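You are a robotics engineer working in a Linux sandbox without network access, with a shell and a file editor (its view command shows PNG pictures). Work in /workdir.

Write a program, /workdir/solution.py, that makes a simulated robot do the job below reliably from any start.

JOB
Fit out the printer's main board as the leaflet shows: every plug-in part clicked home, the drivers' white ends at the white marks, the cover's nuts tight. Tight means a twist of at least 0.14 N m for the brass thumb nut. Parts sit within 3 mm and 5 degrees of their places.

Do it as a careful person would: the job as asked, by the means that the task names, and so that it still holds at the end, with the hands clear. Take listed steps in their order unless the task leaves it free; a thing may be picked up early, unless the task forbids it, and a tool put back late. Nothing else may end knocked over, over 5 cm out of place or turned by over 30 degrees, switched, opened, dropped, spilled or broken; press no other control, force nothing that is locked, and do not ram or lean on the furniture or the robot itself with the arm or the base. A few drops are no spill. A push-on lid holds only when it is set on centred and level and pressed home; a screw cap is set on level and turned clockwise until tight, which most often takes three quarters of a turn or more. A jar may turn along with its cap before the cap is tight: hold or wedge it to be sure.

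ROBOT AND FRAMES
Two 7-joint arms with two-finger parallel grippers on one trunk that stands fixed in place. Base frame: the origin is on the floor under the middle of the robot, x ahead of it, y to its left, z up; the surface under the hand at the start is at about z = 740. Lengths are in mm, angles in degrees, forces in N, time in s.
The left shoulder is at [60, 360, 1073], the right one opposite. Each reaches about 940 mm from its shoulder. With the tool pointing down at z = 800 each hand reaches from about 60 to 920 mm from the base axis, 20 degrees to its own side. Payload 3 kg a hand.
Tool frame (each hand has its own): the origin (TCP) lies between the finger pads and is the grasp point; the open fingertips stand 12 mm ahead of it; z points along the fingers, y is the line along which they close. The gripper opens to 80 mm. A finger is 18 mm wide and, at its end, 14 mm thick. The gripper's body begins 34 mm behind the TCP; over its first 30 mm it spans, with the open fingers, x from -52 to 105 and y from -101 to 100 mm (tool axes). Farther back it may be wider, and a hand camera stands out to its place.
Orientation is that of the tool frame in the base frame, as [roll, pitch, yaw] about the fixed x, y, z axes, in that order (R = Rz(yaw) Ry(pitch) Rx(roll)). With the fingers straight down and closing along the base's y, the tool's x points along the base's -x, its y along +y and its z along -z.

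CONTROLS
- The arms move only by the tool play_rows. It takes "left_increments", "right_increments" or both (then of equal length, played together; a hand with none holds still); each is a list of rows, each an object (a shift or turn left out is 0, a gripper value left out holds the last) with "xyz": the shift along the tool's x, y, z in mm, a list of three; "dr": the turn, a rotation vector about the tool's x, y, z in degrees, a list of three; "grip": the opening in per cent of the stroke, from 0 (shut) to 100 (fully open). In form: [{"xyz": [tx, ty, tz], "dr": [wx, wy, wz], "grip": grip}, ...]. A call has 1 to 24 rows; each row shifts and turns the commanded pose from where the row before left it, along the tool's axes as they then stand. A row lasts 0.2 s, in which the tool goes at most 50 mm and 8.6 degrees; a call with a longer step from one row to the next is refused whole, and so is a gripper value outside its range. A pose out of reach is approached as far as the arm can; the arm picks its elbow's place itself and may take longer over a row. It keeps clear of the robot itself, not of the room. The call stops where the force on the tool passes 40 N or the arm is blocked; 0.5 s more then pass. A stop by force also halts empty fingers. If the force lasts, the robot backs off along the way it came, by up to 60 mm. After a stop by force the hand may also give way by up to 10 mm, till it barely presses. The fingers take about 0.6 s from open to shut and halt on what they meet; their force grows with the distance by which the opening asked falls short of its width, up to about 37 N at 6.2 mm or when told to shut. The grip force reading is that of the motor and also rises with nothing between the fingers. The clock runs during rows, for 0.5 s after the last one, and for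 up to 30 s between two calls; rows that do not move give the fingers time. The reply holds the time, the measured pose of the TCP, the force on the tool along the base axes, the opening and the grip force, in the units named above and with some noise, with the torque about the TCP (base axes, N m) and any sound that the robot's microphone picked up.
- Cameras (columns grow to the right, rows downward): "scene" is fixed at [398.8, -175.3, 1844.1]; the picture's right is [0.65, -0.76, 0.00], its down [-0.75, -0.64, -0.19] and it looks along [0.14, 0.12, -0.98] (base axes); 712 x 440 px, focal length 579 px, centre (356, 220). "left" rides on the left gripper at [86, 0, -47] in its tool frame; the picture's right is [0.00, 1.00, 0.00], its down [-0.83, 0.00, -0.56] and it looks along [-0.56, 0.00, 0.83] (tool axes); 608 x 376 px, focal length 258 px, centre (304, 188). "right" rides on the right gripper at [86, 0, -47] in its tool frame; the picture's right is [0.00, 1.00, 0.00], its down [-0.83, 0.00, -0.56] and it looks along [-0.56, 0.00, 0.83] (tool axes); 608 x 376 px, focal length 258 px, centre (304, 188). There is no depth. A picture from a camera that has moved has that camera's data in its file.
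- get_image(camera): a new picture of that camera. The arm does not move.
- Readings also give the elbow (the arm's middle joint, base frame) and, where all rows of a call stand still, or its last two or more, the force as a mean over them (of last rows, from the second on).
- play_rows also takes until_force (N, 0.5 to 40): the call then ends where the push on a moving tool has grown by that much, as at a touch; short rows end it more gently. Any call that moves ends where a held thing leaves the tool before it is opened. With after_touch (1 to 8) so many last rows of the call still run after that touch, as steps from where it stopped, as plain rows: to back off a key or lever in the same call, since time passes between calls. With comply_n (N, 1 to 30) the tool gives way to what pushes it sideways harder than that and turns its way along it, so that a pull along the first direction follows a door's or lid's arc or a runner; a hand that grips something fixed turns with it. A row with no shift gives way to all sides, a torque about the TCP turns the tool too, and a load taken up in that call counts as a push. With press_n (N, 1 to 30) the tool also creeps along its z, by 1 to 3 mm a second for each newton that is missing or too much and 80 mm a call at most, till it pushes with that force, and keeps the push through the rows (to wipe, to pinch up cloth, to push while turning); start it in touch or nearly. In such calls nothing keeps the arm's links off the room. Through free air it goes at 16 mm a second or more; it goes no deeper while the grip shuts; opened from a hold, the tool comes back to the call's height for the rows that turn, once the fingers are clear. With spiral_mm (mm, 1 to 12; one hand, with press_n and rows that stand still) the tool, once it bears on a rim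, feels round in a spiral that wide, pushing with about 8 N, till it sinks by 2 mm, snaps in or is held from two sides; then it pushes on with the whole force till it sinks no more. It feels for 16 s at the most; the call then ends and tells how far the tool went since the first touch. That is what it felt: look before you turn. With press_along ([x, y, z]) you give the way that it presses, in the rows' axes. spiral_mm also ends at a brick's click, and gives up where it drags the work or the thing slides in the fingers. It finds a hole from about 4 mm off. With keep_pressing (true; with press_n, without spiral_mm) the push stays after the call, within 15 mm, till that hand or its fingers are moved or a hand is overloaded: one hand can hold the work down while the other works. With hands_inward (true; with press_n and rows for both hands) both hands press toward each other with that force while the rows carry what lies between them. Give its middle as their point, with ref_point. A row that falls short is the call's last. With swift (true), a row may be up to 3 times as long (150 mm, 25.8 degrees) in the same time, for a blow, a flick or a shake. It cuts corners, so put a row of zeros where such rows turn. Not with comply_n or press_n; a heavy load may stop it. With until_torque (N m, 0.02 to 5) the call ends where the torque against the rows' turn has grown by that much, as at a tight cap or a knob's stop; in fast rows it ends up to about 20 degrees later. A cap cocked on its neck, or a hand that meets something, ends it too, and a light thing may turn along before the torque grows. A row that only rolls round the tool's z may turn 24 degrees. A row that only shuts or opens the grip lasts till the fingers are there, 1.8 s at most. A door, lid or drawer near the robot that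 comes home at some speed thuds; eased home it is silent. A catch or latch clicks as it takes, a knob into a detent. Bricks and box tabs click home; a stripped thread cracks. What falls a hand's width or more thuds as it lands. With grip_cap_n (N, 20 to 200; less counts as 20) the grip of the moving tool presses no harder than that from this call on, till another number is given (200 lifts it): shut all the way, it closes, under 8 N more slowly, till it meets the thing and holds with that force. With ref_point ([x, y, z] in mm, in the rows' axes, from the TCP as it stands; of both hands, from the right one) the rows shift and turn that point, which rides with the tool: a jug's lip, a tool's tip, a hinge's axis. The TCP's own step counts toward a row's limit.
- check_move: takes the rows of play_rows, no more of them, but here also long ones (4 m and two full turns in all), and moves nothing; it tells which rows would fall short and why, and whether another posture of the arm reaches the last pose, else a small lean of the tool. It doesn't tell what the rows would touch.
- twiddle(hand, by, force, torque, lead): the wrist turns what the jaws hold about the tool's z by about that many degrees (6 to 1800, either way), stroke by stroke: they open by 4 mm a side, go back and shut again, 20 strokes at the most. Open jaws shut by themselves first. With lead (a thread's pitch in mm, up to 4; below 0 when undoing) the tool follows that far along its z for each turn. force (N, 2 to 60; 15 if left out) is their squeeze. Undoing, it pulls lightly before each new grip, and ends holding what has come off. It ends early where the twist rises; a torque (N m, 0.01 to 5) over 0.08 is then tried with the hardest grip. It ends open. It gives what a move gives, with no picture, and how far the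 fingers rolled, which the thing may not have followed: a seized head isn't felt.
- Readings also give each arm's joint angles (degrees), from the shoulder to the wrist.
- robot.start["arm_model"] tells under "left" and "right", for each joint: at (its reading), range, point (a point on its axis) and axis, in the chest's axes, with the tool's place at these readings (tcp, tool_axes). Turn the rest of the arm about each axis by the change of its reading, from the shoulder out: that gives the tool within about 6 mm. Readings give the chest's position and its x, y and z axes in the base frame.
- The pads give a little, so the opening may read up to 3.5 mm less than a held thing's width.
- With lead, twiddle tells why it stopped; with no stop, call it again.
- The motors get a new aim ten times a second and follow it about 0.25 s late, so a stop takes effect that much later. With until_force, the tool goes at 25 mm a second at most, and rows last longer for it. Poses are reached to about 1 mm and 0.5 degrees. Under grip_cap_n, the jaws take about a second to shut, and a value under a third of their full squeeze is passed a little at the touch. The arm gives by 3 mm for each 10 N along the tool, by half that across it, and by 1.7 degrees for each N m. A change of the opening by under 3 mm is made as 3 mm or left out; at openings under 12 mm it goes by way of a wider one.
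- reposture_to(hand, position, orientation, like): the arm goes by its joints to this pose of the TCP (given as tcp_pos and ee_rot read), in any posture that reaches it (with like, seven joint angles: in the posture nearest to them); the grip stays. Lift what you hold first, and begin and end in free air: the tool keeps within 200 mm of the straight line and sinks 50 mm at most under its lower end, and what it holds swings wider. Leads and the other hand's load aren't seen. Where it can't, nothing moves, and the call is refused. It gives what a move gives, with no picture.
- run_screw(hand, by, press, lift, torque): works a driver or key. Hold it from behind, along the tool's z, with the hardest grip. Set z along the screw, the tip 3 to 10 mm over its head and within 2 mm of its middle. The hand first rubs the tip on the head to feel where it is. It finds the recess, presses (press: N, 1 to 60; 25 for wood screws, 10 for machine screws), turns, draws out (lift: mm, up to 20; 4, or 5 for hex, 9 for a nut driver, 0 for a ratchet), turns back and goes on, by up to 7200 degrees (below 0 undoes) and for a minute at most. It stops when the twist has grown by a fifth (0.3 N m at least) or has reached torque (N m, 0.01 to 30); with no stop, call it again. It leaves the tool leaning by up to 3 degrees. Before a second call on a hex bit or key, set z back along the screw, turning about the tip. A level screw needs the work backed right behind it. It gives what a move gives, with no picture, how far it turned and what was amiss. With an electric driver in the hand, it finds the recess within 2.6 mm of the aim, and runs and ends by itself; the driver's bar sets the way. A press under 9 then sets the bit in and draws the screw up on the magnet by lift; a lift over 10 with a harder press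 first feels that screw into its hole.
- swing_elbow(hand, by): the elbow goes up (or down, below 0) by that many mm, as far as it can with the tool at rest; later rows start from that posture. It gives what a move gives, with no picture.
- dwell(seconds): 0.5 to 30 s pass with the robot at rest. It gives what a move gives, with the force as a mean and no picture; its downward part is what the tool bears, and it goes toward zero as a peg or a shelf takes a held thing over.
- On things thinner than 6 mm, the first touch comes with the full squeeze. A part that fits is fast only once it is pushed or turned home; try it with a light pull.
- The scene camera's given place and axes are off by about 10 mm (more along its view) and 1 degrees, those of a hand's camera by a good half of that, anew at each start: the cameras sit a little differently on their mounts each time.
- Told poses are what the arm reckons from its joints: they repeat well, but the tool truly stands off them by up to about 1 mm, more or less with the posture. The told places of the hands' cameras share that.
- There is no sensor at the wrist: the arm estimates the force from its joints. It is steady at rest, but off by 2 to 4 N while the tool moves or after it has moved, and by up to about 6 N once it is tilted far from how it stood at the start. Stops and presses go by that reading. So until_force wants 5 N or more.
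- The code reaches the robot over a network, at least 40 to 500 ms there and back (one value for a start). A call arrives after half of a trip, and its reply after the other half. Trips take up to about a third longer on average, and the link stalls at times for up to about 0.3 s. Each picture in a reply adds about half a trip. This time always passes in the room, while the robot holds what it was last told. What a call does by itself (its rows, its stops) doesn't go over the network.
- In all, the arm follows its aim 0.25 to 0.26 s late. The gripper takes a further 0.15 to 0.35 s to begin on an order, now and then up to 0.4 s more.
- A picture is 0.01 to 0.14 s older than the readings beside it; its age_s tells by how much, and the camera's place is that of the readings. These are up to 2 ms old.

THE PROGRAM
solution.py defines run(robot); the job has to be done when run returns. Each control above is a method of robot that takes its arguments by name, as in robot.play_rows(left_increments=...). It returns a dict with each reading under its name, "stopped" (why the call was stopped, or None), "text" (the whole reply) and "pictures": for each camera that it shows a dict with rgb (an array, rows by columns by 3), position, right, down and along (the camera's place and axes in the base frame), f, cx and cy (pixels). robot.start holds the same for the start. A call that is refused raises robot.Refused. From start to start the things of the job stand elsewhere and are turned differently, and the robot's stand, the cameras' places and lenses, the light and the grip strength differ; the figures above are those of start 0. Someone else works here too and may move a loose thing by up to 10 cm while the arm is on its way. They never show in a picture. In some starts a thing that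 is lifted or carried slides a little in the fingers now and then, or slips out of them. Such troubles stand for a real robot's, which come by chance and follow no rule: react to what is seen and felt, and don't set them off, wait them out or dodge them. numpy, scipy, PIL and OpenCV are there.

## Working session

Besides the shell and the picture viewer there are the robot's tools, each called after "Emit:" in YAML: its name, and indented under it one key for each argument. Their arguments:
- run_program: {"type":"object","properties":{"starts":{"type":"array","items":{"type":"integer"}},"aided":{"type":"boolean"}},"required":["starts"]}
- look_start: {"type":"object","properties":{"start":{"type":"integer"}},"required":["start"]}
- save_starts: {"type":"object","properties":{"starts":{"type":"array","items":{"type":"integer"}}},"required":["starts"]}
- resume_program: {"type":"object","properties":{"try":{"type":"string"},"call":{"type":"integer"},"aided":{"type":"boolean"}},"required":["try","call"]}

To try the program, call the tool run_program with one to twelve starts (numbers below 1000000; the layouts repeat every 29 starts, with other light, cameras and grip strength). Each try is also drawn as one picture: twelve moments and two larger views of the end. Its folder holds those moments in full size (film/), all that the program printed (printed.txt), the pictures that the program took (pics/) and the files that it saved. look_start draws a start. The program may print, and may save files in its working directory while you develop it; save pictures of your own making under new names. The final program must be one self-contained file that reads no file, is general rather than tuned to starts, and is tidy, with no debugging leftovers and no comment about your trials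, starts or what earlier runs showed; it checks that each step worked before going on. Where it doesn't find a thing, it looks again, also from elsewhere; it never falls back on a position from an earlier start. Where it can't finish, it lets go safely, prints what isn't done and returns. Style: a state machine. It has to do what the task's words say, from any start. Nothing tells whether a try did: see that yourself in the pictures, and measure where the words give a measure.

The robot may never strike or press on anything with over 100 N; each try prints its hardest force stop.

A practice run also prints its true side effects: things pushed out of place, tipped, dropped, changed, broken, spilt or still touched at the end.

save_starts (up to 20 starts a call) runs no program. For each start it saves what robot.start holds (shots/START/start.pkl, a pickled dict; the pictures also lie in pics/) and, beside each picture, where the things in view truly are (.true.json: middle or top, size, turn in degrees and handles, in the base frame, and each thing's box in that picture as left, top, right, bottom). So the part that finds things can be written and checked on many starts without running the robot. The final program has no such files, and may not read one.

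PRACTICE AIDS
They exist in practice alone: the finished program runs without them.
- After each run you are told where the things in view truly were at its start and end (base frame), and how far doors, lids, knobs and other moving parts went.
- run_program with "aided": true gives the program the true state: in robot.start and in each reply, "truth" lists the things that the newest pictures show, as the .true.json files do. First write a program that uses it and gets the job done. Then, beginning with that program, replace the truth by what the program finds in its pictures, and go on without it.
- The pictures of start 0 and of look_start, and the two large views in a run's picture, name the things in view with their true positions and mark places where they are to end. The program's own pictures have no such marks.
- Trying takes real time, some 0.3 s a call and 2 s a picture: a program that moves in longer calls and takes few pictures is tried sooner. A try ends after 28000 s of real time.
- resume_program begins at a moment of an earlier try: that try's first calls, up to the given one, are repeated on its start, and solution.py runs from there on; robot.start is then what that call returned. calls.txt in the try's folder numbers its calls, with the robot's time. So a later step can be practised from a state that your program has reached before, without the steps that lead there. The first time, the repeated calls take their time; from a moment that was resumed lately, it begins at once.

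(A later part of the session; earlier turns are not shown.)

```bash
cd /workdir; cat src/a_base.py src/c_arm.py
```

```text
import copy
import enum
import itertools
from collections import namedtuple
from functools import cached_property

import cv2
import numpy as np
from scipy.spatial import KDTree
from scipy.spatial.transform import Rotation

# ---------------------------------------------------------------------------------------------
# Poses: 4 x 4 matrices, mm and degrees
# ---------------------------------------------------------------------------------------------

UP = np.array([0.0, 0.0, 1.0])


def pose(rotation=np.eye(3), position=(0, 0, 0)):
    matrix = np.eye(4)
    matrix[:3, :3], matrix[:3, 3] = rotation, position
    return matrix


def shift(x=0.0, y=0.0, z=0.0):
    return pose(position=(x, y, z))


def turn(x=0.0, y=0.0, z=0.0):
    return pose(cv2.Rodrigues(np.radians([x, y, z]).astype(float))[0])


def nudge(change):
    """The pose for three shifts followed by a rotation vector."""
    return shift(*change[:3]) @ turn(*change[3:6])


def inverse(matrix):
    return pose(matrix[:3, :3].T, -matrix[:3, :3].T @ matrix[:3, 3])


def apply(matrix, points):
    return np.asarray(points, float) @ matrix[:3, :3].T + matrix[:3, 3]


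def rotation_vector(matrix):
    return Rotation.from_matrix(matrix[:3, :3]).as_rotvec(degrees=True)


def unit(vectors):
    return vectors / np.maximum(np.linalg.norm(vectors, axis=-1, keepdims=True), 1e-9)


def wrap(angle):
    return (angle + 180.0) % 360.0 - 180.0


def heading(vector):
    return np.degrees(np.arctan2(vector[1], vector[0]))


def apart(one, other):
    """The distance of two points as seen from above."""
    return float(np.hypot(one[0] - other[0], one[1] - other[1]))


def hand_pose(position, yaw=0.0, pitch=0.0):
    """A tool that points down and closes level. Its camera's side rises with the pitch."""
    return shift(*position) @ turn(z=yaw) @ turn(y=180) @ turn(y=pitch)


def yaw_of(tool):
    return wrap(heading(tool[:3, 1]) - 90.0)


def pitch_of(tool):
    return np.degrees(np.arctan2(tool[2, 0], -tool[2, 2]))


def squared(tool):
    """The nearest tool pose that closes level."""
    return hand_pose(tool[:3, 3], yaw_of(tool), pitch_of(tool))


def at_height(matrix, z):
    return shift(z=z - matrix[2, 3]) @ matrix


# ---------------------------------------------------------------------------------------------
# The arms
# ---------------------------------------------------------------------------------------------

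STROKE = 80.0
UPPER_ARM, FOREARM, WRIST_OFFSET, HAND_LENGTH = 326.6, 392.8, 88.0, 210.4
FOREARM_CRANK = np.radians(12.1)
ROLL_MIDDLE, ROLL_RANGE = -45.0, 164.0
THREAD_PITCH = 0.8
# From the shoulder, ahead, outward and up: where the upper arm stands upright, and where the hand rests.
UPRIGHT_AT, REST_AT = (460.0, 110.0, -120.0), (560.0, 140.0, -120.0)
REST_JOINTS = [-15.0, 15.0, 0.0, 120.0, 0.0, 45.0, -15.0]


def grip_row(opening):
    return {"grip": float(np.clip(100.0 * opening / STROKE, 0, 100))}


class Arm:
    """One arm with its gripper and camera. It keeps track of the pose that it was last told."""

    def __init__(self, robot, side, reply):
        self.robot, self.side = robot, side
        self.reply = reply      # the newest readings, which both arms share
        self.outward = 1.0 if side == "left" else -1.0
        self.aim = self.tool
        self.shoulder = np.array(robot.start["arm_model"][side]["point"][0]) + robot.start["chest position"]
        picture = robot.start["pictures"][side]
        axes = Rotation.from_matrix(np.array([picture["right"], picture["down"], picture["along"]]).T)
        self.mount = self.told_mount = inverse(self.tool) @ pose(axes.as_matrix(), picture["position"])
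        self.board = None       # the board's pose as this arm reckons it
        self.snapped = False    # whether something was heard to click home

    @property
    def tool(self):
        rotation = Rotation.from_euler("xyz", self.reply[self.side + "_ee_rot"], degrees=True)
        return pose(rotation.as_matrix(), self.reply[self.side + "_tcp_pos"])

    @property
    def gap(self):
        return self.reply[self.side + "_finger_gap"]

    @property
    def joints(self):
        return np.array(self.reply[self.side + "_joint angles"])

    @property
    def wound_up(self):
        """Whether the shoulder has turned far from its plain posture."""
        return abs(self.joints[2]) > 65.0

    @property
    def cramped(self):
        """Whether a joint is at or near its stop."""
        return abs(self.joints[[0, 2, 4]]).max() > 145.0 or self.said("out of reach")

    def said(self, words):
        return words in self.reply["text"]

    def from_shoulder(self, offset):
        return hand_pose(self.shoulder + np.multiply(offset, (1.0, self.outward, 1.0)))

    def posture(self, tool):
        """The wrist's place, its bend and its roll, with the elbow up."""
        along = tool[:3, 2]
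        hinge = unit(np.cross(UP, tool[:3, 3] - self.shoulder))
        for _ in range(3):
            offset = unit(np.cross(along, hinge))
            span = tool[:3, 3] - HAND_LENGTH * along - WRIST_OFFSET * offset - self.shoulder
            stretch = np.linalg.norm(span)
            cosine = np.clip((FOREARM ** 2 + stretch ** 2 - UPPER_ARM ** 2) / (2 * FOREARM * stretch), -1, 1)
            droop = np.arccos(cosine) - np.arcsin(span[2] / stretch) + FOREARM_CRANK
            forearm = unit(span * [1, 1, 0]) * np.cos(droop) - UP * np.sin(droop)
            hinge = np.cross(forearm, along) + 0.1 * hinge
            hinge = unit(hinge) * np.sign(hinge @ np.cross(UP, span))
        bend = np.degrees(np.arctan2(np.cross(forearm, along) @ hinge, forearm @ along))
        roll = np.degrees(np.arctan2(offset @ tool[:3, 1], -offset @ tool[:3, 0]))
        return self.shoulder + span, bend, wrap(-ROLL_MIDDLE * self.outward - roll)

    def slack(self, tool):
        """How far a pose lies within the arm's reach; below zero it is not to be used."""
        wrist, bend, roll = self.posture(tool)
        stretch = np.linalg.norm(wrist - self.shoulder)
        return min(708.0 - stretch, stretch - 235.0, 3 * (bend + 12.0), 3 * (ROLL_RANGE - 14.0 - abs(roll)))

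    def free_yaw(self, tool):
        """The tool's yaw, counted such that no way between two values passes the wrist's stop."""
        middle = heading(tool[:3, 3] - self.shoulder) + ROLL_MIDDLE * self.outward
        return middle + wrap(yaw_of(tool) - middle)

    def stations(self, start, goal, step):
        """The poses on the way to a goal, one for each row."""
        ends = [np.r_[tool[:3, 3], self.free_yaw(tool), pitch_of(tool), rotation_vector(inverse(squared(tool)) @ tool)]
                for tool in (start, goal)]
        way, swing, lean = (np.linalg.norm(values) for values in np.split(ends[1] - ends[0], (3, 5)))
        count = int(np.ceil(max(1, way / step, (swing + lean) / 7.0)))
        return [hand_pose(values[:3], *values[3:5]) @ turn(*values[5:]) for values in np.linspace(*ends, count + 1)[1:]]

    def play(self, rows, **options):
        """Plays rows and tells whether they all ran."""
        self.reply.update(self.robot.play_rows(**{self.side + "_increments": rows}, **options))
        for row in rows:
            self.aim = self.aim @ nudge([*row.get("xyz", (0, 0, 0)), *row.get("dr", (0, 0, 0))])
        self.snapped |= self.said("snap") or self.said("click")
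        done = not self.reply["stopped"] and not self.said("out of reach")
        if not done or "press_n" in options or np.linalg.norm(self.aim[:3, 3] - self.tool[:3, 3]) > 2.5:
            self.aim = self.tool
        return done

    def move(self, *goals, step=45.0, opening=None, **options):
        """Goes through the given poses, with a short rest at each, and takes an opening (mm) at the first."""
        rows, start = [], self.aim
        for goal in goals:
            stations = self.stations(start, goal, step)
            changes = [inverse(one) @ other for one, other in zip([start] + stations, stations)]
            if not rows or not np.allclose(start, goal, atol=1e-3):
                rows += [{"xyz": change[:3, 3].tolist(), "dr": rotation_vector(change).tolist()} for change in changes]
                rows.append({} if opening is None else grip_row(opening))
            start, opening = goal, None
        return all(self.play(rows[k:k + 24], **options) for k in range(0, len(rows), 24))

    def rise(self, height, step=25.0):
        return self.move(shift(z=height) @ self.aim, step=step)

    def lower(self, depth, force):
        """Goes straight down, the last bit slowly, till a touch at the most."""
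        down = -self.aim[2, :3]
        steps = [max(depth - 3.0, 0.0) / 2] * 2 + [min(depth, 3.0) / 4] * 4
        return self.play([{"xyz": (step * down).tolist()} for step in steps] + [{}], until_force=force)

    def reach(self, goal, **options):
        """Goes to a pose, and makes up for what the arm then misses it by."""
        done = self.move(goal, step=20.0, **options)
        for _ in range(2):
            miss = goal[:3, 3] - self.tool[:3, 3]
            if done and np.linalg.norm(miss) > 0.6:
                done = self.move(shift(*0.8 * miss) @ self.aim)
        return done

    def press(self, force, along, **options):
        """Pushes along a direction of the tool."""
        self.play([{}] * 6, press_n=force, press_along=along.tolist(), **options)

    def feel(self, force, along):
        """Pushes while feeling round in a spiral, and tells whether the held part is caught from the sides."""
        start = self.tool
        self.press(force, along, spiral_mm=4)
        if self.reply["stopped"]:
            return self.said("held from two sides")
        stayed = apart(start[:3, 3], self.tool[:3, 3]) < 0.5
        self.play([{}] * 5, comply_n=3)
        return stayed

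    def twiddle(self, angle, squeeze, torque):
        """Turns a nut between the fingers and tells whether the twist rose to a torque."""
        self.reply.update(self.robot.twiddle(hand=self.side, by=angle, force=squeeze, torque=torque, lead=THREAD_PITCH))
        self.aim = self.tool
        return self.said("rose to the torque")

    def unwind(self):
        """Rolls the wrist away from its stop."""
        roll = self.joints[6] - ROLL_MIDDLE
        count = int(max(0.0, abs(roll) - 100.0) / 20.0)
        if count:
            self.play([{"dr": [0.0, 0.0, float(20.0 * self.outward * np.sign(roll))]}] * count)

    def straighten(self):
        """From where the upper arm can stand upright: raises the elbow and goes to rest in the plain posture."""
        rest = self.from_shoulder(REST_AT)
        try:
            self.reply.update(self.robot.swing_elbow(hand=self.side, by=300))
            self.reply.update(self.robot.reposture_to(hand=self.side, position=rest[:3, 3].tolist(),
                                                      orientation=[180.0, 0.0, 180.0], like=REST_JOINTS))
        except self.robot.Refused:
            self.move(rest)
        self.aim = self.tool

    def grip(self, opening, gently=False):
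        self.play([grip_row(opening)], grip_cap_n=20 if gently else 200)

    def look(self):
        return View(self, self.robot.get_image(camera=self.side)["pictures"][self.side])

    def viewpoint(self, target, yaw, pitch, distance):
        """The tool pose that has a point in the middle of the picture, at a given distance."""
        sight = hand_pose((0, 0, 0), yaw, pitch) @ self.mount
        return hand_pose(np.asarray(target) - sight[:3, 3] - distance * sight[:3, 2], yaw, pitch)
```

```bash
cd /workdir; cat src/e_job.py
```

```text
# ---------------------------------------------------------------------------------------------
# The job
# ---------------------------------------------------------------------------------------------

State = enum.Enum("State", """CALIBRATE SURVEY CHOOSE LOOK DRAG PICK HAND_OVER SET_DOWN AIM INSERT SCREW
                              CHECK PRESS_HOME SEARCH RECOVER FINISH END""")

# Sets of overview pictures: the camera's shift ahead and outward, its height and the hand's yaw outward.
OVERVIEWS = [(0, 0, 1060, 0), (40, -110, 990, -30), (-30, 70, 1010, 20), (-60, -150, 960, -70)]
# Pictures of the board for calibration: the hand's yaw outward, its pitch and the camera's distance.
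BOARD_VIEWS = [(45, 0, 190), (0, 0, 190), (0, 30, 200), (-45, 30, 190), (-45, -15, 170), (-70, 0, 150), (-90, 15, 170),
               (-90, -15, 170), (-135, 0, 190), (-165, 0, 190)]
MEETING = (470.0, 0.0, 900.0)
ABOVE = 45.0
PLUG_FORCE, LIGHT_FORCE = 25.0, 10.0
LIGHT_SQUEEZE, HARD_SQUEEZE = 15.0, 60.0
# A nut is run down till it is snug. The final torques are tried in turn, since a weak grip slips before the higher ones.
SNUG_TORQUE, FINAL_TORQUES = 0.1, (0.25, 0.25, 0.2, 0.18, 0.16, 0.15)
MOST_TRIES, MOST_SURVEYS, MOST_PUSHES = 30, 5, 2


class Job:
    """The state machine. One arm works at a time; each state's method returns the next state."""

    def __init__(self, robot):
        self.robot = robot
        readings = dict(robot.start)
        self.arms = [Arm(robot, side, readings) for side in ("left", "right")]
        self.arm = self.arms[1]
        self.world = self.planner = None
        self.part, self.views, self.plan = None, [], None    # the part in question, its close pictures, its plan
        self.load = None                                     # the held part, in the tool's frame
        self.seat, self.place = None, None                   # where it is going, and its pose there on the board
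        self.doubted = False                                 # whether the last pick was broken off over a picture
        self.tight = False                                   # whether the last nut took its torque
        self.to_press = []                                   # filled sockets whose part may stand high or askew
        self.pushes = 0                                      # how often the held part has failed to go in
        self.tries, self.surveys, self.looks = 0, 0, []      # since a part was last fitted

    def run(self):
        state = State.CALIBRATE
        while state is not State.END:
            try:
                state = getattr(self, state.name.lower())()
            except (self.robot.Refused, ValueError, cv2.error) as fault:
                print(f"{state.name} was broken off: {fault}")
                state = State.END if state is State.FINISH else State.RECOVER
        for step in filter(None, self.world.steps if self.world else STEPS):
            print(f"Not done: {len(step)} x {step[0].kind.name}")

    # ----- Helpers

    @property
    def seats(self):
        """The empty seats of the leaflet's current step."""
        return next(filter(None, self.world.steps), [])

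    @property
    def holding(self):
        return self.arm.gap > 2.5 and not self.arm.said("left the tool")

    def follow_route(self, goal, opening):
        way = self.planner.route(self.arm, goal, self.load) if self.planner else [goal]
        return self.arm.move(*way, opening=opening)

    def travel(self, goal, opening=None):
        """Takes the working hand to a pose and tells whether it got there. An ill-placed arm is straightened."""
        if self.arm.wound_up and not self.load and apart(self.arm.aim[:3, 3], goal[:3, 3]) > 150:
            self.park()
        arrived = self.follow_route(goal, opening)
        if self.arm.cramped and not self.arm.reply["stopped"]:
            self.park()
            arrived = self.follow_route(goal, opening)
        return arrived

    def park(self):
        if self.follow_route(self.arm.from_shoulder(UPRIGHT_AT), None if self.load else STROKE) or self.arm.cramped:
            self.arm.straighten()

    def use(self, arm):
        """Parks the working arm if another is to work, and goes by that arm's reckoning of the board."""
        if arm is not self.arm:
            self.park()
        self.arm = arm
        if self.world:
            self.world.board = arm.board

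    def release(self):
        self.arm.grip(self.arm.gap + RELEASE + 1.0)
        self.arm.rise(ABOVE)
        self.load = None

    def overviews(self):
        """Pictures of the whole table from both hands, from other places than the last time."""
        ahead, outward, height, yaw = OVERVIEWS[self.surveys % len(OVERVIEWS)]
        self.surveys += 1
        views = []
        for arm in self.arms:
            self.use(arm)
            for x, y in ((430, 360), (630, 360), (630, 90), (430, 90)):
                sight = hand_pose((0, 0, 0), yaw * arm.outward, 18)
                tool = shift(*((x + ahead, (y + outward) * arm.outward, height) - (sight @ arm.mount)[:3, 3])) @ sight
                if arm.slack(tool) > 0:
                    self.travel(tool, STROKE)
                    views.append(arm.look())
        return views

    def board_views(self, board):
        """Close pictures of the board from many sides, with the fingers at two openings."""
        arm, views = self.arm, []
        points = self.planner.world.obstacles(board[:3, 3], [])
        for yaw, pitch, distance in BOARD_VIEWS:
            tool = arm.viewpoint(apply(board, (-10, 0, 0)), yaw * arm.outward, pitch, distance)
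            if arm.slack(tool) > 0 and tool[2, 3] > board[2, 3] + 69 and room(tool, hand_boxes(STROKE, 0), points, (0,)) > 6:
                self.travel(tool, (STROKE, 30.0)[len(views) % 2])
                views.append(arm.look())
        return views

    def looks_at(self, part):
        """How many close looks have been taken where a part is."""
        return sum(apart(point, part.centre) < 25 for point in self.looks)

    def close_views(self, part):
        views = []
        for tool in self.planner.viewpoints(self.arm, part, self.looks_at(part)) or ():
            self.travel(tool, STROKE)
            views.append(self.arm.look())
        self.looks.append(part.centre)
        return views

    def comes_free(self):
        """Lifts what is gripped a little and tells whether it is loose. What has popped out is pressed back."""
        free = self.arm.move(shift(z=12.0) @ self.arm.aim, step=1.0, until_force=25) or not self.holding
        if self.arm.said("pop"):
            self.arm.press(PLUG_FORCE, -self.arm.tool[2, :3])
            return False
        return free

    def suspect(self, seat):
        """Notes that a part may have fallen into a seat, so that it gets a close look."""
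        self.world.parts.append(Part(seat.kind, self.world.board @ seat.place))

    def tool_over_seat(self, height):
        """The tool pose that has the held part at a height over its seat."""
        return squared(self.world.board @ shift(z=height) @ self.place @ inverse(self.load.place))

    def height_over_seat(self):
        return (inverse(self.world.board) @ self.arm.tool @ self.load.place)[2, 3] - self.place[2, 3]

    # ----- States

    def calibrate(self):
        """Finds the board, corrects both cameras and finds everything else."""
        if self.surveys >= MOST_SURVEYS:
            return State.FINISH
        views = self.overviews()
        for arm in self.arms:
            calibrate_on_pads(arm, [view for view in views if view.arm is arm])
        board = find_board(views)
        if board is None:
            return State.CALIBRATE
        self.planner = Planner(World(board, views), self.arms)
        for arm in reversed(self.arms):
            self.use(arm)
            arm.board, fit = calibrate_on_board(arm, self.board_views(board), board)
            if fit < 0.45:
                return State.CALIBRATE
        self.world = self.planner.world = World(self.arm.board, views)
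        self.world.survey(views)
        return State.CHOOSE

    def survey(self):
        if self.surveys >= MOST_SURVEYS:
            return State.FINISH
        self.part, self.planner.misses = None, []
        self.world.survey(self.overviews())
        seat = self.seats[self.surveys % len(self.seats)]
        if len(self.world.loose(seat.kind)) < len(self.seats):
            self.suspect(seat)
        return State.CHOOSE

    def choose(self):
        """Decides on the next part and its way. It is picked only right after a close look by the same hand."""
        if self.to_press and not self.world.strays():
            return State.PRESS_HOME
        self.tries += 1
        if not self.seats or self.tries > MOST_TRIES:
            return State.FINISH
        kind = self.seats[0].kind
        known = self.world.loose(kind)
        if len(known) < len(self.seats) and not self.surveys:
            return State.SURVEY
        self.plan = self.planner.choose(self.seats, self.part, self.arm, self.part and self.looks_at(self.part) > 2)
        if self.plan and self.plan.part is self.part and self.plan.grasp.arm is self.arm:
            return State.DRAG if self.plan.way is Way.DRAGGED else State.PICK
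        if self.plan:
            self.part = self.plan.part
            self.use(self.plan.grasp.arm)
            return State.LOOK
        alike = [part for part in self.world.parts if part.kind.colour == kind.colour and not part.fit]
        if not alike:
            return State.SURVEY
        self.part = min(alike, key=lambda part: (part.kind is not kind, part.share))
        self.use(min(self.arms, key=lambda arm: apart(arm.shoulder, self.part.centre)))
        return State.LOOK

    def look(self):
        """Takes two close pictures of a part and its surroundings."""
        world, expected = self.world, self.part
        if not self.planner.viewpoints(self.arm, expected):
            self.use(self.planner.other(self.arm))
        self.part, self.views = None, self.close_views(expected)
        if not self.views:
            return State.SURVEY
        world.take_in(self.views, expected.centre)
        self.part = world.find_again(expected, self.views)
        return State.CHOOSE

    def drag(self):
        """Sets the shut fingertips on a part and draws it into the open."""
        arm, touch, pull = self.plan.grasp
        if self.travel(shift(z=ABOVE) @ touch, 0.0) and arm.reach(shift(z=6.0) @ touch):
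            arm.lower(8.0, 6)
            arm.press(LIGHT_FORCE, UP)
            arm.move(shift(*pull) @ arm.aim, step=2.0, press_n=LIGHT_FORCE)
        arm.rise(ABOVE)
        self.planner.misses.append(touch)
        self.part = self.part.moved(shift(*pull / 2))
        return State.LOOK

    def pick(self):
        """Makes sure from just above that the part is still there, grips it and lifts it."""
        arm, part, grasp = self.arm, self.part, self.plan.grasp
        if not self.travel(shift(z=ABOVE) @ grasp.tool, grasp.opening):
            return State.LOOK
        view, arm.snapped = arm.look(), False
        self.doubted = not self.doubted and share_of(part.kind.shape, part.place, [view]) < 0.15
        if self.doubted:
            return State.LOOK
        seen = settle(part, self.views + [view], self.world)
        change = seen.place @ inverse(part.place)
        tool = shift(*(seen.centre - part.centre)) @ turned(grasp.tool, rotation_vector(change)[2])
        tool = shift(z=max(0.0, self.world.table + 0.5 - lowest(tool, FINGER_BOXES[:1]))) @ tool
        drop = np.clip(seen.top + 4.0 - lowest(tool, FINGER_BOXES[:1]), 5.0, ABOVE)
        if arm.reach(shift(z=drop) @ tool):
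            arm.lower(drop, 10)
        sunk = self.world.seat_under(seen, self.seats)
        if not sunk and self.world.over_board(seen.centre) and any(self.world.steps[:-1]):
            self.to_press += [seat for seat in self.world.plugged_in_near(seen.centre)
                              if not any(seat is other for other in self.to_press)]
        if arm.tool[2, 3] < tool[2, 3] + 2.5:
            anyhow = self.plan.way is Way.ASIDE and not sunk
            arm.grip(0.0, gently=anyhow)
            held = inverse(arm.tool) @ change @ grasp.tool @ grasp.held
            if (max(part.kind.size.min() - 3.5, 2.5 if anyhow else 0.6 * grasp.width) < arm.gap < grasp.width + 2.0
                    and (sunk or not self.world.over_board(part.centre) or self.comes_free())):
                self.world.parts.remove(part)
                self.part, self.load, self.pushes = None, gripped(part.kind, held), 0
                if sunk:
                    self.seat, self.place = sunk
                    return State.INSERT
                if self.holding:
                    arm.rise(ABOVE, step=15.0)
                onward = {Way.TO_SEAT: State.AIM, Way.TO_OTHER_HAND: State.HAND_OVER, Way.ASIDE: State.SET_DOWN}
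                return onward[self.plan.way] if self.holding else State.SEARCH
            arm.grip(grasp.opening)
        self.planner.misses.append(grasp.tool)
        arm.rise(ABOVE)
        return State.LOOK

    def hand_over(self):
        """Offers the top of a part to the other hand, which looks at it and takes it."""
        giver, taker, kind = self.arm, self.planner.other(self.arm), self.load.kind
        hold = taker_hold(kind, self.load.place)
        spread_angle = np.degrees(np.arccos(np.clip((self.load.place @ hold)[2, 2], -1, 1)))
        meeting = hand_pose(MEETING + UP * max(0.0, spread_angle - 100.0), -90.0 * giver.outward, -spread_angle / 2)
        arrived = self.travel(meeting)
        if not (arrived and self.holding):
            return State.SET_DOWN if self.holding else State.SEARCH
        offered = Part(kind, taker.board @ inverse(giver.board) @ giver.tool @ self.load.place)
        width, views = giver.gap + 1.0, []
        for backs in ((140.0, 60.0), (25.0,)):
            arrived = arrived and taker.move(*(squared(offered.place @ hold @ shift(z=-back)) for back in backs),
                                             opening=width + 12.0)
            views.append(taker.look())
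            offered = find_offered(offered, views, giver)
        goal = squared(offered.place @ hold)
        if arrived and offered.share > 0.2 and taker.reach(goal @ shift(z=-14.0)):
            taker.move(taker.aim @ shift(z=14.0), until_force=8)
            taker.grip(0.0)
        taken = width - 7.0 < taker.gap < width + 3.0
        if taken:
            self.load = gripped(kind, inverse(taker.tool) @ offered.place)
        keeper, leaver = (taker, giver) if taken else (giver, taker)
        leaver.grip(width + 12.0)
        leaver.move(leaver.aim @ shift(z=-25.0), leaver.aim @ shift(z=-140.0), step=30.0)
        self.arm, load, self.load = leaver, self.load, None
        self.use(keeper)
        self.load = load
        return State.SEARCH if not self.holding else State.AIM if taken else State.SET_DOWN

    def set_down(self):
        """Puts the held part down at a free spot. If it touches early at two spots, it has slid in the fingers."""
        arm, load = self.arm, self.load
        for leeway in (8.0, ABOVE, ABOVE):
            spot = self.planner.spot(arm, load, self.seats)
            if spot is None:
                return State.FINISH
            arrived = self.travel(shift(z=ABOVE) @ spot) and self.holding
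            if arrived:
                arm.lower(ABOVE, 7)
            if not self.holding:
                return State.SEARCH
            self.world.parts.append(Part(load.kind, spot @ load.place).on_floor(self.world.table))
            if arrived and arm.tool[2, 3] < spot[2, 3] + leeway:
                self.release()
                return State.CHOOSE
        return State.FINISH

    def aim(self):
        """Brings the held part over its seat, sees how it sits in the hand and lowers it till it touches."""
        arm, kind = self.arm, self.load.kind
        self.tries += 1
        fitting = ready_to_fit(kind, self.load.place) and self.planner.fitting(arm, kind, self.load.place, self.seats)
        if not fitting or self.tries > MOST_TRIES:
            return State.SET_DOWN
        self.seat, self.place = fitting
        self.world.board = arm.board
        arrived = self.travel(self.tool_over_seat(self.seat.entry + 14.0))
        if not (arrived and self.holding):
            return State.SET_DOWN if self.holding else State.SEARCH
        view, arm.snapped = arm.look(), False
        self.load = find_in_hand(self.load, view)
        self.world.board = find_board_again(self.world, view, self.load)
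        if not ready_to_fit(kind, self.load.place):
            return State.SET_DOWN
        if arm.reach(self.tool_over_seat(self.seat.entry + 3.5), until_force=8):
            arm.move(shift(z=-self.seat.entry - 6.0) @ arm.aim, step=3.0, until_force=7)
        if self.holding and self.height_over_seat() > self.seat.entry + 4.0:
            self.suspect(self.seat)
            return State.SET_DOWN
        return State.INSERT if self.holding else State.SEARCH

    def insert(self):
        """Pushes the held part into its socket or on to its post, feeling for it if need be."""
        arm, kind = self.arm, self.load.kind
        force, down = PLUG_FORCE if kind in PLUG_INS else LIGHT_FORCE, -self.load.place[:3, 2]
        caught = False

        def home():
            return caught if kind is NUT else arm.snapped if kind in PLUG_INS else self.height_over_seat() < 4.0

        if kind in PLUG_INS or kind is not NUT and not home():
            arm.press(force, down)
        if self.holding and not home():
            caught = arm.feel(force, down)
        if self.holding and kind in PLUG_INS and home() and arm.reply["stopped"]:
            arm.press(LIGHT_FORCE, down)
        if self.holding and not home() and arm.move(shift(z=30.0) @ arm.tool, until_force=20):
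            self.pushes += 1
            if self.pushes < MOST_PUSHES:
                return State.AIM
            self.suspect(self.seat)
            return State.SET_DOWN
        return State.SEARCH if not self.holding else State.SCREW if kind is NUT else State.CHECK

    def screw(self):
        """Runs a nut down its post with a light grip and tightens it with the hardest."""
        arm, over_post = self.arm, apply(self.world.board @ self.place, (0, 0, NUT.hold + 1.0))

        def twist(angle, squeeze, torque):
            rose = arm.twiddle(angle, squeeze, torque)
            arm.reach(hand_pose(over_post, yaw_of(arm.tool)))
            return rose

        self.load = None
        for _ in range(4):
            if twist(800, LIGHT_SQUEEZE, SNUG_TORQUE):
                break
        self.tight = any(twist(300, HARD_SQUEEZE, torque) for torque in FINAL_TORQUES)
        arm.rise(ABOVE)
        arm.unwind()
        return State.CHECK

    def check(self):
        """Lets go of a fitted part and sees whether it sits in its place, in doubt from further sides."""
        kind, seated = self.seat.kind, self.world.board @ self.place

        def in_place(part):
            return part.share > 0.2 and part.fit > 0.2 and abs(part.place[2, 3] - seated[2, 3]) < 2.5

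        if self.load:
            self.release()
        self.views = [self.arm.look()]
        part = find_fitted(kind, seated, self.views)
        if not in_place(part):
            self.views += self.close_views(part)
            part = find_fitted(kind, seated, self.views)
        self.world.board = self.arm.board
        if in_place(part):
            if kind is NUT and not self.tight:
                print("Not done: a nut is on its post, but not known to be tight")
            if kind in FUSES:
                self.to_press.append(self.seat)
            self.world.add_fitted(self.seat, self.place)
            self.tries, self.surveys, self.looks, self.planner.misses = 0, 0, [], []
            return State.CHOOSE
        self.part = part
        if part.share > 0.4 and part.fit > 0.3:
            self.world.parts.append(part)
            return State.CHOOSE
        return State.LOOK

    def press_home(self):
        """Pushes with shut fingers on a fuse, which can click in askew, or on a part that may have been lifted."""
        arm, touch = self.planner.pressing(self.to_press.pop(), self.arm)
        self.use(arm)
        if self.travel(shift(z=15.0) @ touch, 0.0) and arm.reach(shift(z=8.0) @ touch):
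            arm.lower(10.0, 7)
            arm.press(PLUG_FORCE, UP)
        arm.rise(ABOVE)
        self.part = None
        return State.CHOOSE

    def search(self):
        """Looks for a part that has left the fingers, first where that happened."""
        lost = Part(self.load.kind, self.arm.tool @ self.load.place)
        self.part, self.load, self.surveys = lost.on_floor(self.world.floor_at(lost.centre)), None, 0
        return State.LOOK

    def recover(self):
        """Goes on after a state was broken off."""
        self.tries, self.part = self.tries + 2, None
        for arm in self.arms:
            arm.aim = arm.tool
        if self.tries > MOST_TRIES:
            return State.FINISH
        return State.SET_DOWN if self.load else State.CHOOSE if self.world else State.CALIBRATE

    def finish(self):
        """Puts down what is still held and takes both hands out of the way."""
        if self.load:
            self.arm.move(at_height(self.arm.aim, self.world.table + FINGERTIP), until_force=7)
            self.release()
        self.park()
        return State.END


def run(robot):
    Job(robot).run()
```

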